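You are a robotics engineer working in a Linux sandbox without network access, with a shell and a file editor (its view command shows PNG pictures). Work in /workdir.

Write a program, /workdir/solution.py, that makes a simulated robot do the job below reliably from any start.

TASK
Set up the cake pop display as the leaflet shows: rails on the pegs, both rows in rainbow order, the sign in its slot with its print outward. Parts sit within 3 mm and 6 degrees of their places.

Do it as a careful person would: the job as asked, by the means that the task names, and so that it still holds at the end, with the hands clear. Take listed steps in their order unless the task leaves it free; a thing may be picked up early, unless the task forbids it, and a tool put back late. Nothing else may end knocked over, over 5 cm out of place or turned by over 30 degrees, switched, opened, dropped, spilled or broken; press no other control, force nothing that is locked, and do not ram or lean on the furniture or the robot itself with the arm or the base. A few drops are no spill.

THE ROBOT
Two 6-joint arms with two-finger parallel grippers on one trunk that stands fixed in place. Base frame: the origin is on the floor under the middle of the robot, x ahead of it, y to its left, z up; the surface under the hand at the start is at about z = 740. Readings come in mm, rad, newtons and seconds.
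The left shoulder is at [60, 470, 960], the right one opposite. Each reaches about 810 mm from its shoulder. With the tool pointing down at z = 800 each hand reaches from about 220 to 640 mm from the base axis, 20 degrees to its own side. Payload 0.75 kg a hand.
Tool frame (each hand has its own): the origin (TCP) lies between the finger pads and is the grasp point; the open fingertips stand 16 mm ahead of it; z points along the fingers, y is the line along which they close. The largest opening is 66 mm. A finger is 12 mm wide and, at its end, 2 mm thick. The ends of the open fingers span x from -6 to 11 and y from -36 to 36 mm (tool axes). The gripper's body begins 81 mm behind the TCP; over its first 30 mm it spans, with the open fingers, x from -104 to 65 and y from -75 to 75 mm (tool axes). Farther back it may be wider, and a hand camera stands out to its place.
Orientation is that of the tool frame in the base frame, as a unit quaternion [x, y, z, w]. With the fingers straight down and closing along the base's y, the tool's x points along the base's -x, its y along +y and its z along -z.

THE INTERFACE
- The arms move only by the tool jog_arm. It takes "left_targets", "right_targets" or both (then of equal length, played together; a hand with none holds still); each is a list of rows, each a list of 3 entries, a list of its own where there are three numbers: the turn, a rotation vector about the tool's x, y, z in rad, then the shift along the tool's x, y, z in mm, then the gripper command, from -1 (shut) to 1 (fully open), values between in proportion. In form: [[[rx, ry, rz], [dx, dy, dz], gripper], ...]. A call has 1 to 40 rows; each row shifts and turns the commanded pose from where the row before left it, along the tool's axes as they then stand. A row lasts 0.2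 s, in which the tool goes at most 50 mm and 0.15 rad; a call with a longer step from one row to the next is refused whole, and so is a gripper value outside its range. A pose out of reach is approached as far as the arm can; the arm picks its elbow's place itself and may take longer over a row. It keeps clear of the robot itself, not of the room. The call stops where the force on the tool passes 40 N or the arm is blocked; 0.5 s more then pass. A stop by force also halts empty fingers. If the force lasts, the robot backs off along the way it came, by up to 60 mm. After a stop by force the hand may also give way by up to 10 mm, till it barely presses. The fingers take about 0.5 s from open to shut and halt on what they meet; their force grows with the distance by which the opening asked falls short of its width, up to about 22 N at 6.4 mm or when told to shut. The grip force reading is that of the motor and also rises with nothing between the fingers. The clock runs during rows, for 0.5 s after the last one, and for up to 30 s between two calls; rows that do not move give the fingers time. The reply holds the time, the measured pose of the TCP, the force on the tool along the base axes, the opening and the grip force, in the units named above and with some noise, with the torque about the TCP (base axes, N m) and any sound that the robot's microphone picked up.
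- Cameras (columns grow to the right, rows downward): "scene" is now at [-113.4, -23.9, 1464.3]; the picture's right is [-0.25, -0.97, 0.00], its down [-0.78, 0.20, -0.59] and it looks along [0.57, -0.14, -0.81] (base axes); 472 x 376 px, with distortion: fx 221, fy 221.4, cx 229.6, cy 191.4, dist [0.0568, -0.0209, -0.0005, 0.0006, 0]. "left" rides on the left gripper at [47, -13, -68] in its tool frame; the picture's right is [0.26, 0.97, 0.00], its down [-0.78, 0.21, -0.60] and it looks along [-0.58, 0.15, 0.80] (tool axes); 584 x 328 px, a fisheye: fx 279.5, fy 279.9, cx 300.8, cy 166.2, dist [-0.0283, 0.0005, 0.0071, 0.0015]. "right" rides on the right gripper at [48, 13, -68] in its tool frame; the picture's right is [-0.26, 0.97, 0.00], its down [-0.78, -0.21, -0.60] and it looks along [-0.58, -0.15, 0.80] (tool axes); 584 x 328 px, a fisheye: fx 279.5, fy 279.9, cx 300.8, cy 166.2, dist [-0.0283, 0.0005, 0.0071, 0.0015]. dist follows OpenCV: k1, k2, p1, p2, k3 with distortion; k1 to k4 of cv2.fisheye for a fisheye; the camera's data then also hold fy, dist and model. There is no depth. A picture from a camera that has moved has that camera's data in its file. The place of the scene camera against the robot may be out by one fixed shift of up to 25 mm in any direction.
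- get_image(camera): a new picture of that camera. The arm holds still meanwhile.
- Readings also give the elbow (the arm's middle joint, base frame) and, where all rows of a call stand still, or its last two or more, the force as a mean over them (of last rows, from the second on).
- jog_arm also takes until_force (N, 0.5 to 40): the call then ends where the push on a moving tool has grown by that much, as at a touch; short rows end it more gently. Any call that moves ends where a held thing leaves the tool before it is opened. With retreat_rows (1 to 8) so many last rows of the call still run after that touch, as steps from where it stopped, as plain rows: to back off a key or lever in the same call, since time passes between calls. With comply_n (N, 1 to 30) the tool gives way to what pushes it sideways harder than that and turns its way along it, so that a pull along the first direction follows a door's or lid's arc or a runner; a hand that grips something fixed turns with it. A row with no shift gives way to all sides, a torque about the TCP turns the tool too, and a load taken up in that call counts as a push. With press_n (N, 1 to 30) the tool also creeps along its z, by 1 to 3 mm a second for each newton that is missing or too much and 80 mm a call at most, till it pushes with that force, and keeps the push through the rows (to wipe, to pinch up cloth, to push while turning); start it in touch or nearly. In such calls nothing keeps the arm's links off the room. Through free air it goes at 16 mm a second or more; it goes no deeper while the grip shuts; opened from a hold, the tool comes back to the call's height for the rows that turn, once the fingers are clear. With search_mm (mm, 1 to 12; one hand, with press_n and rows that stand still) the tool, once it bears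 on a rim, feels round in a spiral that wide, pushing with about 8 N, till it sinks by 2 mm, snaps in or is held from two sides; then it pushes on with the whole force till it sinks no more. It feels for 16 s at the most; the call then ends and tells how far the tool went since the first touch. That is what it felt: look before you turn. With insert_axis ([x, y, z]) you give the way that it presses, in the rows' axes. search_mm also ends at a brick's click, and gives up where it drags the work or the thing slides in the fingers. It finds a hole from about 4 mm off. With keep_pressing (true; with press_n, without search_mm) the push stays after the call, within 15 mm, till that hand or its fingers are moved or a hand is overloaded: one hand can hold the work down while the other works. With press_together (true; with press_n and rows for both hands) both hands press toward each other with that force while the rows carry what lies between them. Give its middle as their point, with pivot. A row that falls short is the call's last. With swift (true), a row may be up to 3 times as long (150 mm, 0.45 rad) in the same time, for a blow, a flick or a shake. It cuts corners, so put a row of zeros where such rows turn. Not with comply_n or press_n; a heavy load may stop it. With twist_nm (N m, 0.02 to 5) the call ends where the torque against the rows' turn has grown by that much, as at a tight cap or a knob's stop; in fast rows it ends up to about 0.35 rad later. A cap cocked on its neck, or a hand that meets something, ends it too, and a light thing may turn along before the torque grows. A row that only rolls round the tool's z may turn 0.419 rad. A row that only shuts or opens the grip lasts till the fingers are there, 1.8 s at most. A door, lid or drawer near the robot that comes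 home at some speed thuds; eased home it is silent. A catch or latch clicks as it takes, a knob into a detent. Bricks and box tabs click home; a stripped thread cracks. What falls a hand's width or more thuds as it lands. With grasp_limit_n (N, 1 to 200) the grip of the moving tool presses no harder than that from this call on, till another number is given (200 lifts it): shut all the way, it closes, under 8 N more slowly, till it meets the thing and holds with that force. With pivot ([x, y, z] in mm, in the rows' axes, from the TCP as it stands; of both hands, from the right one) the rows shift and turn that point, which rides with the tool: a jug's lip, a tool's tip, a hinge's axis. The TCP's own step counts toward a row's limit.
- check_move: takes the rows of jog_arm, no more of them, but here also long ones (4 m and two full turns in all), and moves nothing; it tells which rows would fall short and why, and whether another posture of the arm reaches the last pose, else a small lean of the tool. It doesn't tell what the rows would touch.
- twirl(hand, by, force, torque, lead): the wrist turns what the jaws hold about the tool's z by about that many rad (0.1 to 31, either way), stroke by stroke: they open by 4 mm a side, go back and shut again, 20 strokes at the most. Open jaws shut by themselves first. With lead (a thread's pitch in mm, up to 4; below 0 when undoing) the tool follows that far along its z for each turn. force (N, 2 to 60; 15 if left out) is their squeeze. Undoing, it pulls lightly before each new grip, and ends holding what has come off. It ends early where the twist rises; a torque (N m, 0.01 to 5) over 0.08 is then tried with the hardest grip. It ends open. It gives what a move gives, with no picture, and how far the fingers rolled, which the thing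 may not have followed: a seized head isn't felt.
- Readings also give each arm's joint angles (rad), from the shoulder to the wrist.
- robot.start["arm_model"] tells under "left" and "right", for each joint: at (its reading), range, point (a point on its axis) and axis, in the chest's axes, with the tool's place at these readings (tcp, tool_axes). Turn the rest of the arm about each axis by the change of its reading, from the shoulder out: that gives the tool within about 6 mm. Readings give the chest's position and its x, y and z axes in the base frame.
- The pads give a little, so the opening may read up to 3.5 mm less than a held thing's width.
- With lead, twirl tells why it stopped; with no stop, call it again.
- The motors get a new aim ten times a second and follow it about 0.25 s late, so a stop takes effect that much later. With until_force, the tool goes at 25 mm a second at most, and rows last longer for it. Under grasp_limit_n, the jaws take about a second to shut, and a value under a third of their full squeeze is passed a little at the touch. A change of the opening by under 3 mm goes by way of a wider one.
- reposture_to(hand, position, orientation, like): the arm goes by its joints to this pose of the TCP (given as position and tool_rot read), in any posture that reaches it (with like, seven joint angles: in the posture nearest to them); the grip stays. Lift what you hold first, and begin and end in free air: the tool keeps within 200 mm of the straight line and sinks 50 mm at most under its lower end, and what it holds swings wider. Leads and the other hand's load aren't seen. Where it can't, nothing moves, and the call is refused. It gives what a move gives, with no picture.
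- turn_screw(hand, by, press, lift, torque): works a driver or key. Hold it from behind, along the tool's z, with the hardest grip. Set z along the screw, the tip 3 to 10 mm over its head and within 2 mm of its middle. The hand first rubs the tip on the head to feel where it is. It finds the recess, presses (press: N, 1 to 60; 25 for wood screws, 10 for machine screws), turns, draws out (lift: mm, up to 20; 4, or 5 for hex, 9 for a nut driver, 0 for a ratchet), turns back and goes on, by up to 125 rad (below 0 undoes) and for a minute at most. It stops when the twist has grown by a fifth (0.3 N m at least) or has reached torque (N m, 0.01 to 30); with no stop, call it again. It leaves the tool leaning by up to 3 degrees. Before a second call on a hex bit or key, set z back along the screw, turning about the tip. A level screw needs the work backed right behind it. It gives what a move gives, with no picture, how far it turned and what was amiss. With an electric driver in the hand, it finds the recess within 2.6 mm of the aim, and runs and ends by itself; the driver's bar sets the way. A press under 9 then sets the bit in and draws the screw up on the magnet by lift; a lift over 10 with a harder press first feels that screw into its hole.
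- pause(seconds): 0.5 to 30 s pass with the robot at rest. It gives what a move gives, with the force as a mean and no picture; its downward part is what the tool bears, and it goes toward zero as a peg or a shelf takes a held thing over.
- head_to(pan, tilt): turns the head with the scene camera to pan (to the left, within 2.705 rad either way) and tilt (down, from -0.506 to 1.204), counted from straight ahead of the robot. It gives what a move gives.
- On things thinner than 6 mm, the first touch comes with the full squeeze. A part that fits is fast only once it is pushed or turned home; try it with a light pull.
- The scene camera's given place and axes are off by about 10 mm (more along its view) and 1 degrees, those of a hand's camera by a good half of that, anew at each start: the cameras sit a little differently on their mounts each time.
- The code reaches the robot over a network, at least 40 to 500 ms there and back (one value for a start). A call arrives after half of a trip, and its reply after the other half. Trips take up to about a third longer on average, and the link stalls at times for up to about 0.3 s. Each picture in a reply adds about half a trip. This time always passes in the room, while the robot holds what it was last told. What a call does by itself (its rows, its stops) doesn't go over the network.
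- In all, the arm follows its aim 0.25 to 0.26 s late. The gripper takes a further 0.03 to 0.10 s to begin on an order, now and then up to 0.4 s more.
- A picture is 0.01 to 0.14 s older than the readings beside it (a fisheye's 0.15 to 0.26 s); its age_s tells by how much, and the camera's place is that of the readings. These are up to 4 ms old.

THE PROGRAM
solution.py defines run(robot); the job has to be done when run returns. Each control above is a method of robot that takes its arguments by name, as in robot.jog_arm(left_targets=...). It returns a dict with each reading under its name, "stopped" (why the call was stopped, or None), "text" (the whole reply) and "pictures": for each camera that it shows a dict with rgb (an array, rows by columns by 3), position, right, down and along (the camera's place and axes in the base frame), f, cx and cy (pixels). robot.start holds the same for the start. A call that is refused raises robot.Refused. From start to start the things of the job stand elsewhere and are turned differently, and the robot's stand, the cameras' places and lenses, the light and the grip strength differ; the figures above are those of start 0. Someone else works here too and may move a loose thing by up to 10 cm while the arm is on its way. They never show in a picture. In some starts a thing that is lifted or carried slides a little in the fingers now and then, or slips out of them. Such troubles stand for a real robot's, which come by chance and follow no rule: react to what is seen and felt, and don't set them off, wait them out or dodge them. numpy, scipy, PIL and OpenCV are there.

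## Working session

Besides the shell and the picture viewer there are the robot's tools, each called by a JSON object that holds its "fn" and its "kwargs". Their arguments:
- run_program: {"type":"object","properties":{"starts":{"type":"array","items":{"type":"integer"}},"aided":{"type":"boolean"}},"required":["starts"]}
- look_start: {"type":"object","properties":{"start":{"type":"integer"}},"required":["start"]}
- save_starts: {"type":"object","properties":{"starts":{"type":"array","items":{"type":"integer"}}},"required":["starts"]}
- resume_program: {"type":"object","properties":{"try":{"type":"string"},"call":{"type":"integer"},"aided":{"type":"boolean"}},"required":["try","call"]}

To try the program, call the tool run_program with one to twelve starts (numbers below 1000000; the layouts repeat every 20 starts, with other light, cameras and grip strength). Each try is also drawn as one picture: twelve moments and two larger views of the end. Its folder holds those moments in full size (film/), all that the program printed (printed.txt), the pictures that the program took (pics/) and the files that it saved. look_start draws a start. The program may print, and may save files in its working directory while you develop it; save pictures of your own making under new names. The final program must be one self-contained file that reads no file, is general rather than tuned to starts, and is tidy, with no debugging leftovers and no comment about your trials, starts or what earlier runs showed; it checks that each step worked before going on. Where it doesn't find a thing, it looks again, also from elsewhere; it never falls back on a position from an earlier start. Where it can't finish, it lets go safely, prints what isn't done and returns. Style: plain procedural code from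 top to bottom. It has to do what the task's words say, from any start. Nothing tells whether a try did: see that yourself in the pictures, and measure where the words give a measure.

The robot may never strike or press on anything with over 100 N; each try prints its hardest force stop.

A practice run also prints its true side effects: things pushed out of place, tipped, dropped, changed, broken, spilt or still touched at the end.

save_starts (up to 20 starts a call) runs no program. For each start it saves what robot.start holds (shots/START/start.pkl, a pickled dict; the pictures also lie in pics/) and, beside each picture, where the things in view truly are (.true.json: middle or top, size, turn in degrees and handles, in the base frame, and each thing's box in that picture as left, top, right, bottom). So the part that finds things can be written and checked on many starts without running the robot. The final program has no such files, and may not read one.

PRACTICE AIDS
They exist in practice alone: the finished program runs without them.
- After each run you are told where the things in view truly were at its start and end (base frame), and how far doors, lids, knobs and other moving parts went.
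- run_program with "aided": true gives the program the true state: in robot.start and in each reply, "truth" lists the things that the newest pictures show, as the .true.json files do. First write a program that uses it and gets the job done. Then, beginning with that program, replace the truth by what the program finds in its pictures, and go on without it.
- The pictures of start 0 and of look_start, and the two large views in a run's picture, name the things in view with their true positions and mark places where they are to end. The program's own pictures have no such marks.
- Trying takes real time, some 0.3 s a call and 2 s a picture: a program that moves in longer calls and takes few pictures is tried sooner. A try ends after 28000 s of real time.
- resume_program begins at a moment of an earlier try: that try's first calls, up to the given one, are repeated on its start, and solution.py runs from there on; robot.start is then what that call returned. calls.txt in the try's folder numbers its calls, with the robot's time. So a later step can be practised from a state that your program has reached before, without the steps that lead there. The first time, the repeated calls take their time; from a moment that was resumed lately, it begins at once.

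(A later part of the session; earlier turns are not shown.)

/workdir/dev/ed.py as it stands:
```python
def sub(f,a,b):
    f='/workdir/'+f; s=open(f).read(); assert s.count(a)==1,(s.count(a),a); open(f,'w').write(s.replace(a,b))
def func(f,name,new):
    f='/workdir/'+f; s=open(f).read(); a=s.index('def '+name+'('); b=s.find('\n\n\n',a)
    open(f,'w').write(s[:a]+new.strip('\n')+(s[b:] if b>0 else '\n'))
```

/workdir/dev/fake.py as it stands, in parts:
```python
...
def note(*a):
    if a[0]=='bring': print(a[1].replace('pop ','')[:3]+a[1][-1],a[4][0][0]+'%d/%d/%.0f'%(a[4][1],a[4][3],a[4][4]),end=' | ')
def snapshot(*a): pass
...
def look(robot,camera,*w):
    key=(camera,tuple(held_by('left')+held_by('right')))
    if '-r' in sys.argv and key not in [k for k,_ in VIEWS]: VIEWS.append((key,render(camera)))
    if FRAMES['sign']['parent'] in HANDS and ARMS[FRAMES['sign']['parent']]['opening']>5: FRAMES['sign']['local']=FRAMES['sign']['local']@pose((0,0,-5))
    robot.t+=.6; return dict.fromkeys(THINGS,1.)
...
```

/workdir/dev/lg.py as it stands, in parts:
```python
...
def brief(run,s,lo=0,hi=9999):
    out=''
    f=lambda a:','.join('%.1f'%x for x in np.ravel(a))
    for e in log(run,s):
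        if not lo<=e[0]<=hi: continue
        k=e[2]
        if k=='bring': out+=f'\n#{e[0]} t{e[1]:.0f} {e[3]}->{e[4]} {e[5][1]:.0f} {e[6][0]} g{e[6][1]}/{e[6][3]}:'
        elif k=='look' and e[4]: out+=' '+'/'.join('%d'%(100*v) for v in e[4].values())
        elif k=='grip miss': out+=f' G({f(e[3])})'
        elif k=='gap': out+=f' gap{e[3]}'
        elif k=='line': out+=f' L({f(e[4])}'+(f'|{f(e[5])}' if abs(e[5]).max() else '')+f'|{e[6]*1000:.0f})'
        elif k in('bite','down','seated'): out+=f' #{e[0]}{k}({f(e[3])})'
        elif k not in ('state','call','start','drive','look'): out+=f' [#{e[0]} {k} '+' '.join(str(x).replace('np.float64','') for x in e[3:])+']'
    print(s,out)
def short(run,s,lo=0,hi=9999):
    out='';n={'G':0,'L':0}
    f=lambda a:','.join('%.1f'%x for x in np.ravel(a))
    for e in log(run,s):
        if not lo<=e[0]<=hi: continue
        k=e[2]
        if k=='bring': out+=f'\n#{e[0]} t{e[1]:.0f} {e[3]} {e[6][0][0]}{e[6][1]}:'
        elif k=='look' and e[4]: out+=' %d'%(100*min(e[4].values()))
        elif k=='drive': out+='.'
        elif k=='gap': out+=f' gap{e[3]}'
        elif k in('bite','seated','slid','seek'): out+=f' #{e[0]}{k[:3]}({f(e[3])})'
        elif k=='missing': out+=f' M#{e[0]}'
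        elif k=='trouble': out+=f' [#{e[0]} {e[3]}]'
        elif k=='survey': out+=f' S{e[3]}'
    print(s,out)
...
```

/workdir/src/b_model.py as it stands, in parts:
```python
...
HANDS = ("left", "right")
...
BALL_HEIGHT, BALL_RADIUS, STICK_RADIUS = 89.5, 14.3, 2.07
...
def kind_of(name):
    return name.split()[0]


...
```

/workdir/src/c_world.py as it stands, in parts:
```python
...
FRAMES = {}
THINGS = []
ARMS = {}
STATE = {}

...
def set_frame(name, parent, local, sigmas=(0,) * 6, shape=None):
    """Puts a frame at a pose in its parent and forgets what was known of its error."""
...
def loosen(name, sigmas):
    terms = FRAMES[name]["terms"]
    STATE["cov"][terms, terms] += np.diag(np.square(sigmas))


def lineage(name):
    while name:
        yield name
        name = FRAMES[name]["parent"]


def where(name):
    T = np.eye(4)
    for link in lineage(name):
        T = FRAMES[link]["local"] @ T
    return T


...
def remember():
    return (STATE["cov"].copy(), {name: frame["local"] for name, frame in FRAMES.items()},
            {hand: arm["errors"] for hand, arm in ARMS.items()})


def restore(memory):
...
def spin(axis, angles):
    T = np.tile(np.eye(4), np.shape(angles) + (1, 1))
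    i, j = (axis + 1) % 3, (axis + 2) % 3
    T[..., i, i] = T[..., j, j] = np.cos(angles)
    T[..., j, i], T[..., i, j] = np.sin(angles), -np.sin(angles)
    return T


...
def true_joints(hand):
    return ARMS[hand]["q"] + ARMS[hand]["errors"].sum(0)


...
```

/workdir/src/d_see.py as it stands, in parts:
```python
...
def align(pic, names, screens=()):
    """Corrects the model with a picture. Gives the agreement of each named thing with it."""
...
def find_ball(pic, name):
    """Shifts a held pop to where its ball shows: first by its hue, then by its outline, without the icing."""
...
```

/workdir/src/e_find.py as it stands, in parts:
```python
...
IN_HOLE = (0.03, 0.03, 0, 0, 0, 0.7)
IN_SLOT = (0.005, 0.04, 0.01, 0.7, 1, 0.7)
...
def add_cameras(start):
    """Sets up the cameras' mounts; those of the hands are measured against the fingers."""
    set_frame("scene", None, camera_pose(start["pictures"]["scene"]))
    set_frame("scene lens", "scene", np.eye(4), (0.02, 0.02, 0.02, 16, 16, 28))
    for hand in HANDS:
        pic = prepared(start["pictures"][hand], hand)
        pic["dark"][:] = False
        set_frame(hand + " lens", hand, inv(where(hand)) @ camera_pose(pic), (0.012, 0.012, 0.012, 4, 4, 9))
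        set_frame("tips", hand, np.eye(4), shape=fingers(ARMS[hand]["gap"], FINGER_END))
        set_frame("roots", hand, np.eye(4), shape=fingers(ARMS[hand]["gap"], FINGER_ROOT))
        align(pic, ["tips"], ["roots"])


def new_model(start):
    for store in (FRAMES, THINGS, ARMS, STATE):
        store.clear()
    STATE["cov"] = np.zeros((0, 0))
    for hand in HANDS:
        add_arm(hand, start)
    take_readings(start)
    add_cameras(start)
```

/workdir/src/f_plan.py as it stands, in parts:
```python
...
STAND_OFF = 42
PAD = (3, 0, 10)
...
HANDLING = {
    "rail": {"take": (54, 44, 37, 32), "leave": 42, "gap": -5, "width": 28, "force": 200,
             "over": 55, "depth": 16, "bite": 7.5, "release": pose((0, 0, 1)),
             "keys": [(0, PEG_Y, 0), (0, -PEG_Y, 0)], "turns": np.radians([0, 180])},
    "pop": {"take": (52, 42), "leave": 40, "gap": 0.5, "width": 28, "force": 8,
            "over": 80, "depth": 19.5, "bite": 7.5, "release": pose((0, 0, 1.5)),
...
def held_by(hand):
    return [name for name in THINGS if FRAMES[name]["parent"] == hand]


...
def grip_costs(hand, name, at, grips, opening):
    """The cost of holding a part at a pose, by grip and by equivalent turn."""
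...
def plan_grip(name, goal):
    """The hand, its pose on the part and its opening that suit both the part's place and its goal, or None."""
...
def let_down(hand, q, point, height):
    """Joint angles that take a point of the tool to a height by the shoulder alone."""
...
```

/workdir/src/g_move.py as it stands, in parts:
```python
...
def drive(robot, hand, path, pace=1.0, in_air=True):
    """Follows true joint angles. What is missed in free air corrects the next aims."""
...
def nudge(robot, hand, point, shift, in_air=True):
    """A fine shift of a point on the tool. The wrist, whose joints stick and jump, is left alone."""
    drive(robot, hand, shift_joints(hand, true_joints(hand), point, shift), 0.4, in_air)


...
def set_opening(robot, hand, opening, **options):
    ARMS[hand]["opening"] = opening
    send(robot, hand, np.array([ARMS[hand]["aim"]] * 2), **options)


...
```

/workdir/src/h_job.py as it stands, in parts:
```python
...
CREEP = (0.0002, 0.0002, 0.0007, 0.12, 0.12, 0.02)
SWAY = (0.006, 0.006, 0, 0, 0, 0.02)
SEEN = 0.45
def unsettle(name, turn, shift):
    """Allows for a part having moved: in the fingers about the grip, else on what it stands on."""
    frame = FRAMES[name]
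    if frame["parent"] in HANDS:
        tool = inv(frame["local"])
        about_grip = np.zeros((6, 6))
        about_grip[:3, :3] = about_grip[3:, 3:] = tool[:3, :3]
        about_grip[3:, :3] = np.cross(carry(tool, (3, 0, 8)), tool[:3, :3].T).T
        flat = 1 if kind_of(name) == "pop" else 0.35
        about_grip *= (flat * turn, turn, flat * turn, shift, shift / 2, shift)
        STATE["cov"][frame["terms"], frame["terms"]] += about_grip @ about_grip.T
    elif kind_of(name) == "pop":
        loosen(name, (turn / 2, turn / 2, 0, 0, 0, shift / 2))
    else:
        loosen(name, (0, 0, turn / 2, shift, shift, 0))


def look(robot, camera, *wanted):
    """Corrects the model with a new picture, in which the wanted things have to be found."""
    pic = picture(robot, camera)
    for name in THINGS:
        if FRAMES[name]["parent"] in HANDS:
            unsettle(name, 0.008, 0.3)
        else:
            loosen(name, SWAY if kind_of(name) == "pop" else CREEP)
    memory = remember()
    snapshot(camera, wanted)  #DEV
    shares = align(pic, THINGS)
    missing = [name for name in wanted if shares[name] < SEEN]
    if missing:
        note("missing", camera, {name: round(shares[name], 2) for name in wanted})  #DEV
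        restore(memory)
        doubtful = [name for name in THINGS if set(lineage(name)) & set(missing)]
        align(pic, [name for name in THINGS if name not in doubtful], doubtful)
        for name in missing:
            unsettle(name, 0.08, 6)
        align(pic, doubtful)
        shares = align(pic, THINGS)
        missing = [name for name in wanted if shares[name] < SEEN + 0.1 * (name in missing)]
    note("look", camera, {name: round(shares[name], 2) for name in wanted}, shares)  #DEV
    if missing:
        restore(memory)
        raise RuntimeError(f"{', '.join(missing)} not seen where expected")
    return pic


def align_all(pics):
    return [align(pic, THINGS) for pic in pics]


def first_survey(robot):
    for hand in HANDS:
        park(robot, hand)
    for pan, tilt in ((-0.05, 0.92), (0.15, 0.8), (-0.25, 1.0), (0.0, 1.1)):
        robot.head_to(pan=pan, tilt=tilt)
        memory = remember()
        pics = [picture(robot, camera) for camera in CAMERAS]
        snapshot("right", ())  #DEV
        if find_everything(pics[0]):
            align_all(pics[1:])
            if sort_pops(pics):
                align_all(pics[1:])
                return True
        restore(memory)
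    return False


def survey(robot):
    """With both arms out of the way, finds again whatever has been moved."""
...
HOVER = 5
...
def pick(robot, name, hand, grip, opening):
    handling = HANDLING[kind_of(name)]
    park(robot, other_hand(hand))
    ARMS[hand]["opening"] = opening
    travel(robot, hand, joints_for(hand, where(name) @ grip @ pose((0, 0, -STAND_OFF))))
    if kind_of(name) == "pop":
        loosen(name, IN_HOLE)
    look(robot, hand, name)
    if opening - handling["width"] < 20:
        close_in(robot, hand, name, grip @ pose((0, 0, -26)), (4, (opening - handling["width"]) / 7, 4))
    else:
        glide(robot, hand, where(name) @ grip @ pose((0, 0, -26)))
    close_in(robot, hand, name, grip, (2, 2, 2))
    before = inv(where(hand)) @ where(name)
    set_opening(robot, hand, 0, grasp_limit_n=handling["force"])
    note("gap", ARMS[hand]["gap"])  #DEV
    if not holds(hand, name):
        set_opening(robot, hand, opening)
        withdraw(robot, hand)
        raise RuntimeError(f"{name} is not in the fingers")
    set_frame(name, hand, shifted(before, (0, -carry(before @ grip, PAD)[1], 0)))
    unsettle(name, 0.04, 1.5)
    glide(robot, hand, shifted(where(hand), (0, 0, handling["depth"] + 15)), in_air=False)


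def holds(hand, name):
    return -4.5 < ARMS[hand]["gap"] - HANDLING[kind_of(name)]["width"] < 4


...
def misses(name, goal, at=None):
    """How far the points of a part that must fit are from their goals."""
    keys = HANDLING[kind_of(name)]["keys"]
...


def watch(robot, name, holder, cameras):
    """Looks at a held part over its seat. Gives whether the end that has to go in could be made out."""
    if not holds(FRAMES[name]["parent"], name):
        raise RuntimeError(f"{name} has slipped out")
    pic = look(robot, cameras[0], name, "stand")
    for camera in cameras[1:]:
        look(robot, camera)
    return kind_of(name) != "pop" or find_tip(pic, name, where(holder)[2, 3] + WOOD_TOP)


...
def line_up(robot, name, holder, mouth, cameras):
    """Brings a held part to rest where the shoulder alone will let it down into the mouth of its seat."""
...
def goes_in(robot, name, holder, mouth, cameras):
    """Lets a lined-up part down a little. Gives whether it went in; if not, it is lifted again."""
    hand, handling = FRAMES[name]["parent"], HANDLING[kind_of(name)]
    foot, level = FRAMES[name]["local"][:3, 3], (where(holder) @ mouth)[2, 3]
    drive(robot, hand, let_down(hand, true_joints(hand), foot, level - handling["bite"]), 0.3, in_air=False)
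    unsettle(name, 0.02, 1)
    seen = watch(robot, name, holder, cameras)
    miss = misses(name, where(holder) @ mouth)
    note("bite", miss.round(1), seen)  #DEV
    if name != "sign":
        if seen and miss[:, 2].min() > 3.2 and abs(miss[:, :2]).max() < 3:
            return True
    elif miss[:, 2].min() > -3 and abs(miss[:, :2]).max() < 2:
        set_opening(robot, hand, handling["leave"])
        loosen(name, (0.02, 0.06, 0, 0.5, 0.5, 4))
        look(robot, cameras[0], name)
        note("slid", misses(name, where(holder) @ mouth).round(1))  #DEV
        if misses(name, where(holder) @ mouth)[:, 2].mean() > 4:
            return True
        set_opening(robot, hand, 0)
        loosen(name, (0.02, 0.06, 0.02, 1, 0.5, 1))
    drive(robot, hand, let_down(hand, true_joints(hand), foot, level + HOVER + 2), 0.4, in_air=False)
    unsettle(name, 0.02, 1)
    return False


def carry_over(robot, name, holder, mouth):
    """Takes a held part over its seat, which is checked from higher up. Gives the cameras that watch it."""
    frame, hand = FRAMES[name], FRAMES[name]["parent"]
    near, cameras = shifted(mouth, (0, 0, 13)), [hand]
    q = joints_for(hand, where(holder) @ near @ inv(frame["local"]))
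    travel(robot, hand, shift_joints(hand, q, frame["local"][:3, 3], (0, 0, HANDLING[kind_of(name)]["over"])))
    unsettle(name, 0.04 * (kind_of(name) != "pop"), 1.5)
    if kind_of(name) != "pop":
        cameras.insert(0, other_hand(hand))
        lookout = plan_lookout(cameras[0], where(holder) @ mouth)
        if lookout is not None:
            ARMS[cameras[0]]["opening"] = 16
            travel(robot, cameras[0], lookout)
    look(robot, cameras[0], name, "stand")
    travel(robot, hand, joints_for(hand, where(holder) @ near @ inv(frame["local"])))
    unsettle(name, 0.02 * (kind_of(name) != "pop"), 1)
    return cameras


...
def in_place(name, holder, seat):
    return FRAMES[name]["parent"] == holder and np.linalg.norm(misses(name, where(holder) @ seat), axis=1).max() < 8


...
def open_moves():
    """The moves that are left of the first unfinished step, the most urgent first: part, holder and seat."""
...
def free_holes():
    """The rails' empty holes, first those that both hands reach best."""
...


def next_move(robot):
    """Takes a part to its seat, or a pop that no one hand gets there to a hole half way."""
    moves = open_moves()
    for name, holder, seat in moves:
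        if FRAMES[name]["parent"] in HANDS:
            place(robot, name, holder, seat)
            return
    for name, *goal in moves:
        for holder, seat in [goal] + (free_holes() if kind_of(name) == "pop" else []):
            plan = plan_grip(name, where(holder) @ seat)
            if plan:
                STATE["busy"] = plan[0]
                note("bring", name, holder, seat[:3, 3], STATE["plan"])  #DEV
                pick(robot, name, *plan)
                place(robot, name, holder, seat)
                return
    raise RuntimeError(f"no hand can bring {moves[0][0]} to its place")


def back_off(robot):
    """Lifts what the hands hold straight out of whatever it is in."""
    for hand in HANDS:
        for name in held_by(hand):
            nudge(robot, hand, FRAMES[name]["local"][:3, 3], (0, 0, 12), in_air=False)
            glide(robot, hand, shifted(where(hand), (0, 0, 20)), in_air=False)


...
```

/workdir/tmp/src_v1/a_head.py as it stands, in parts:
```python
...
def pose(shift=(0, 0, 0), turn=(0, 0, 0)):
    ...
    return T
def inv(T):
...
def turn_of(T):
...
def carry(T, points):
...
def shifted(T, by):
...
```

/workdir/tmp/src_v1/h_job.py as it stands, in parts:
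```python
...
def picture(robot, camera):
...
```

View /workdir/tmp/m.png

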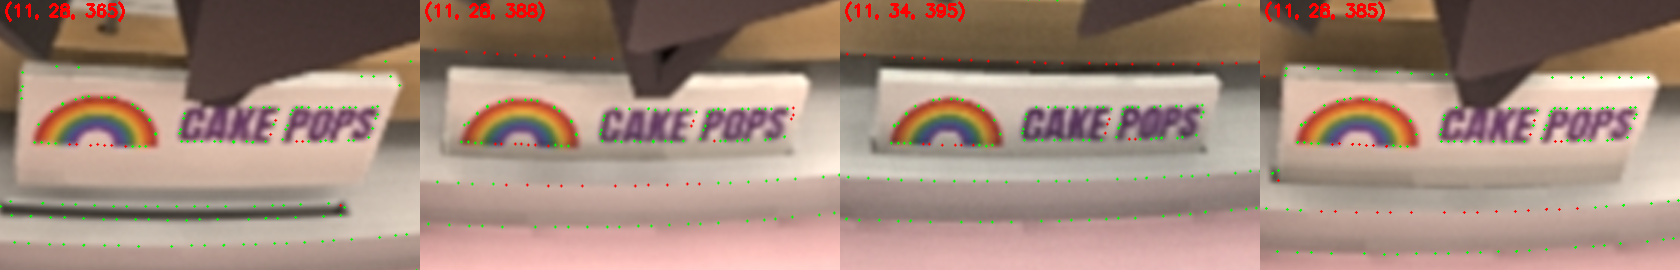

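```bash
cd /workdir/dev; python - <<'E'
exec(open('ed.py').read())
J='src/h_job.py'
sub(J,'''        flat = 1 if kind_of(name) == "pop" else 0.35
        about_grip *= (flat * turn, turn, flat * turn, shift, shift / 2, shift)
''','''        about_grip *= (0.35 * turn, turn, 0.35 * turn, shift, shift / 2, shift)
''')
func(J,'look','''
def look(robot, camera, *wanted):
    """Corrects the model with a new picture, in which the wanted things have to be found."""
    pic = picture(robot, camera)
    held = held_by("left") + held_by("right")
    for name in THINGS:
        if name in held:
            unsettle(name, 0.008, 0.3)
        else:
            loosen(name, SWAY if kind_of(name) == "pop" else CREEP)
    held_pops = [name for name in held if kind_of(name) == "pop"]
    names = [name for name in THINGS if name not in held_pops]
    memory = remember()
    snapshot(camera, wanted)  #DEV
    shares = align(pic, names, held_pops)
    missing = [name for name in wanted if shares.get(name, 1) < SEEN]
    if missing:
        note("missing", camera, {name: round(shares[name], 2) for name in missing})  #DEV
        restore(memory)
        doubtful = [name for name in names if set(lineage(name)) & set(missing)]
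        align(pic, [name for name in names if name not in doubtful], held_pops + doubtful)
        for name in missing:
            unsettle(name, 0.08, 6)
        align(pic, doubtful, held_pops)
        shares = align(pic, names, held_pops)
        missing = [name for name in wanted if shares.get(name, 1) < SEEN + 0.1 * (name in missing)]
    note("look", camera, {name: round(shares.get(name, 1), 2) for name in wanted}, shares)  #DEV
    if missing:
        restore(memory)
        raise RuntimeError(f"{', '.join(missing)} not seen where expected")
    for name in set(held_pops) & set(held_by(camera)):
        find_ball(pic, name)
    return dict(pic, shares=shares)
''')
sub(J,'''    for hand in HANDS:
        look(robot, hand)

''','''    parts = [name for name in THINGS[1:] if FRAMES[name]["parent"] not in ("board",) + HANDS]
    for name in parts:
        unsettle(name, 0.04 * (kind_of(name) == "pop"), 0.5)
    pics = [look(robot, hand) for hand in HANDS]
    lost = [name for name in parts if max(pic["shares"][name] for pic in pics) < 0.4]
    note("lost", lost)  #DEV

''')
func(J,'withdraw','''
def check_grip(name):
    """Makes sure that a part is still in the hand."""
    if not holds(FRAMES[name]["parent"], name):
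        THINGS.remove(name)
        LOST.append(name)
        raise RuntimeError(f"{name} has left the fingers")


def withdraw(robot, hand):
    nudge(robot, hand, PAD, -STAND_OFF * where(hand)[:3, 2])
''')
sub('src/c_world.py','THINGS = []\n','THINGS = []\nLOST = []\n')
sub('src/e_find.py','(FRAMES, THINGS, ARMS','(FRAMES, THINGS, LOST, ARMS')
sub(J,'''    if not holds(FRAMES[name]["parent"], name):
        raise RuntimeError(f"{name} has slipped out")
    pic = look(robot, cameras[0], name, "stand")
''','''    check_grip(name)
    pic = look(robot, cameras[0], name, base_of(holder))
''')
sub(J,'def watch(','''def base_of(name):
    """What stands on the board and bears a thing."""
    return list(lineage(name))[-2]


def watch(''')
sub(J,'''    set_frame(name, hand, shifted(before,''','''    FRAMES[name]["taken from"] = (FRAMES[name]["parent"], pose(FRAMES[name]["local"][:3, 3]))
    set_frame(name, hand, shifted(before,''')
sub(J,'''+ 15)), in_air=False)
''','''+ 15)), in_air=False)
    check_grip(name)
''')
func(J,'goes_in','''
def lean_on_side(robot, name, holder, release):
    """Lets go of a pop that leans on a side of its square hole; in a corner it would lean farther out."""
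    hand, ball = FRAMES[name]["parent"], (0, 0, BALL_HEIGHT)
    for again in (True, True, False):
        for _ in range(6):
            off = carry(inv(where(holder) @ release) @ where(name), ball) - ball
            shift = (0, np.copysign(3, off[1]), 0) - off
            note("lean", off.round(1))  #DEV
            if (abs(shift) < (1, 1.7, 2)).all():
                break
            nudge(robot, hand, PAD, where(holder)[:3, :3] @ shift)
        set_opening(robot, hand, HANDLING["pop"]["leave"])
        look(robot, hand)
        off = carry(inv(where(holder) @ release) @ where(name), ball) - ball
        note("free", off.round(1))  #DEV
        if not again or abs(off[:2]).min() < 2.6:
            return
        set_opening(robot, hand, 0)
        look(robot, hand)


def slides_home(robot, name, holder, mouth, cameras):
    """Opens the fingers just enough to guide the sign. Gives whether it slid down its slot; if not, grips again."""
    hand = FRAMES[name]["parent"]
    set_opening(robot, hand, HANDLING[name]["leave"])
    loosen(name, (0.02, 0.06, 0, 0.5, 0.5, 5))
    look(robot, cameras[0], name)
    note("slid", misses(name, where(holder) @ mouth).round(1))  #DEV
    if misses(name, where(holder) @ mouth)[:, 2].mean() > 4:
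        return True
    set_opening(robot, hand, 0)
    loosen(name, (0.02, 0.06, 0.02, 1, 0.5, 1))
    return False


def goes_home(robot, name, holder, release, cameras):
    """Takes a part on to the bottom of its seat and lets go if it got there. Gives whether it did."""
    hand = FRAMES[name]["parent"]
    grasped = carry(inv(FRAMES[name]["local"]), PAD)
    nudge(robot, hand, PAD, carry(where(holder) @ release, grasped) - carry(where(name), grasped), in_air=False)
    unsettle(name, 0.02, 1)
    watch(robot, name, holder, cameras[:1])
    note("down", misses(name, where(holder) @ release).round(1))  #DEV
    if misses(name, where(holder) @ release)[:, 2].min() < 9 - HANDLING[kind_of(name)]["depth"]:
        return False
    if kind_of(name) == "pop":
        lean_on_side(robot, name, holder, release)
    else:
        set_opening(robot, hand, HANDLING["rail"]["leave"])
    return True


def goes_in(robot, name, holder, mouth, release, cameras):
    """Lets a lined-up part down a little, and all the way if it entered. If it didn't, it is lifted again."""
    hand, handling = FRAMES[name]["parent"], HANDLING[kind_of(name)]
    foot, level = FRAMES[name]["local"][:3, 3], (where(holder) @ mouth)[2, 3]
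    drive(robot, hand, let_down(hand, true_joints(hand), foot, level - handling["bite"]), 0.3, in_air=False)
    unsettle(name, 0.02, 1)
    seen = watch(robot, name, holder, cameras)
    miss = misses(name, where(holder) @ mouth)
    depth, aside = miss[:, 2].min(), abs(miss[:, :2]).max()
    note("bite", miss.round(1), seen)  #DEV
    if name == "sign":
        if depth > -3 and aside < 2 and slides_home(robot, name, holder, mouth, cameras):
            return True
    elif seen and depth > 3.2 and aside < 2.5 and goes_home(robot, name, holder, release, cameras):
        return True
    drive(robot, hand, let_down(hand, true_joints(hand), foot, level + HOVER + 2), 0.4, in_air=False)
    unsettle(name, 0.02, 1)
    return False
''')
sub(J,'''    unsettle(name, 0.04 * (kind_of(name) != "pop"), 1.5)
''','''    check_grip(name)
    unsettle(name, 0.04, 1.5)
''')
sub(J,'0.02 * (kind_of(name) != "pop"), 1)','0.02, 1)')
sub(J,'''    look(robot, cameras[0], name, "stand")
''','''    look(robot, cameras[0], name, base_of(holder))
''')
func(J,'place','''
def turn_costs(name, goal):
    """The cost of setting a held part down at a pose, for each of its equivalent turns."""
    frame, handling = FRAMES[name], HANDLING[kind_of(name)]
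    return grip_costs(frame["parent"], name, goal @ handling["release"], inv(frame["local"])[None], handling["leave"])[0]


def place(robot, name, holder, seat):
    frame, handling = FRAMES[name], HANDLING[kind_of(name)]
    hand, release = frame["parent"], seat @ handling["release"]
    mouth = shifted(release, (0, 0, handling["depth"] - handling["release"][2, 3]))
    turn = handling["turns"][turn_costs(name, where(holder) @ seat).argmin()]
    set_frame(name, hand, frame["local"] @ spin(2, -turn))
    cameras = carry_over(robot, name, holder, mouth)
    for _ in range(7):
        line_up(robot, name, holder, mouth, cameras)
        if goes_in(robot, name, holder, mouth, release, cameras):
            break
    else:
        raise RuntimeError(f"{name} does not go in")
    set_frame(name, holder, seat, IN_HOLE if kind_of(name) == "pop" else IN_SLOT)
    loosen(name, (0.02 * (name == "sign"), 0, 0, 0, 0, 3))
    withdraw(robot, hand)
    look(robot, cameras[0], name)
    note("seated", misses(name, where(holder) @ seat).round(1), turn_of(frame["local"]).round(3))  #DEV
''')
sub(J,'''    return FRAMES[name]["parent"] == holder and np.linalg.norm(misses(name, where(holder) @ seat), axis=1).max() < 8''','''    return FRAMES[name]["parent"] == holder and np.linalg.norm(misses(name, where(holder) @ seat), axis=1).max() < 3''')
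func(J,'next_move','''
def next_move(robot):
    """Takes a part to its seat, or a pop that no one hand gets there to a hole half way."""
    moves = open_moves()
    for name in held_by("left") + held_by("right"):
        goals = [goal for part, *goal in moves if part == name]
        if kind_of(name) == "pop":
            goals += free_holes() + [FRAMES[name]["taken from"]]
        for holder, seat in goals:
            if np.isfinite(turn_costs(name, where(holder) @ seat).min()):
                place(robot, name, holder, seat)
                return
        raise RuntimeError(f"the place of {name} is out of reach")
    for name, *goal in moves:
        for holder, seat in [goal] + (free_holes() if kind_of(name) == "pop" else []):
            plan = plan_grip(name, where(holder) @ seat)
            if plan:
                STATE["busy"] = plan[0]
                note("bring", name, holder, seat[:3, 3], STATE["plan"])  #DEV
                pick(robot, name, *plan)
                return
    raise RuntimeError(f"no hand can bring {moves[0][0]} to its place")
''')
sub(J,'''        for name in held_by(hand):
            nudge(''','''        for name in held_by(hand):
            check_grip(name)
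            nudge(''')
sub(J,'''                survey(robot)
            while''','''                survey(robot)
                if LOST: return  #DEV
            while''')
sub('dev/lg.py',"('bite','seated','slid','seek')","('bite','seated','slid','seek','free')")
sub('dev/lg.py',"        elif k=='survey'","        elif k=='lost': out+=f' lost{e[3]}'\n        elif k=='survey'")
sub('dev/lg.py',"in('bite','down','seated')","in('bite','down','seated','lean','free')")
sub('dev/fake.py',"pose((0,0,-5))","pose((0,0,-8.5*(ARMS[FRAMES['sign']['parent']]['opening']==12)))")
E
python fake.py 0 0 0 0; python fake.py 7 -20 0 0;  python build.py
```

```text
rai2 r3/54/1 | rai1 r7/54/2 | yel1 r7/52/1 | gre1 r5/52/0 | blu1 r3/52/0 | pur1 r1/52/0 | ora2 l6/52/0 | red2 l4/52/0 | pur2 l3/52/0 | pur2 r4/52/0 | red1 r7/52/1 | ora1 r5/52/0 | blu2 l10/52/1 | gre2 l8/52/1 | yel2 l4/52/0 | sign r0/34/5 | t 474.1000000000017 cpu 7.876289035
rai2 r2/54/1 | rai1 r7/54/2 | yel1 r5/52/1 | gre1 r5/52/0 | blu1 r3/52/0 | pur1 r1/52/0 | ora2 l6/52/1 | red2 l4/52/0 | pur2 l4/52/0 | pur2 r5/52/0 | red1 r7/52/1 | ora1 r5/52/0 | blu2 l10/52/2 | gre2 l8/52/1 | yel2 l6/52/0 | sign r0/34/5 | t 471.1000000000016 cpu 8.364588408
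1550 lines
```

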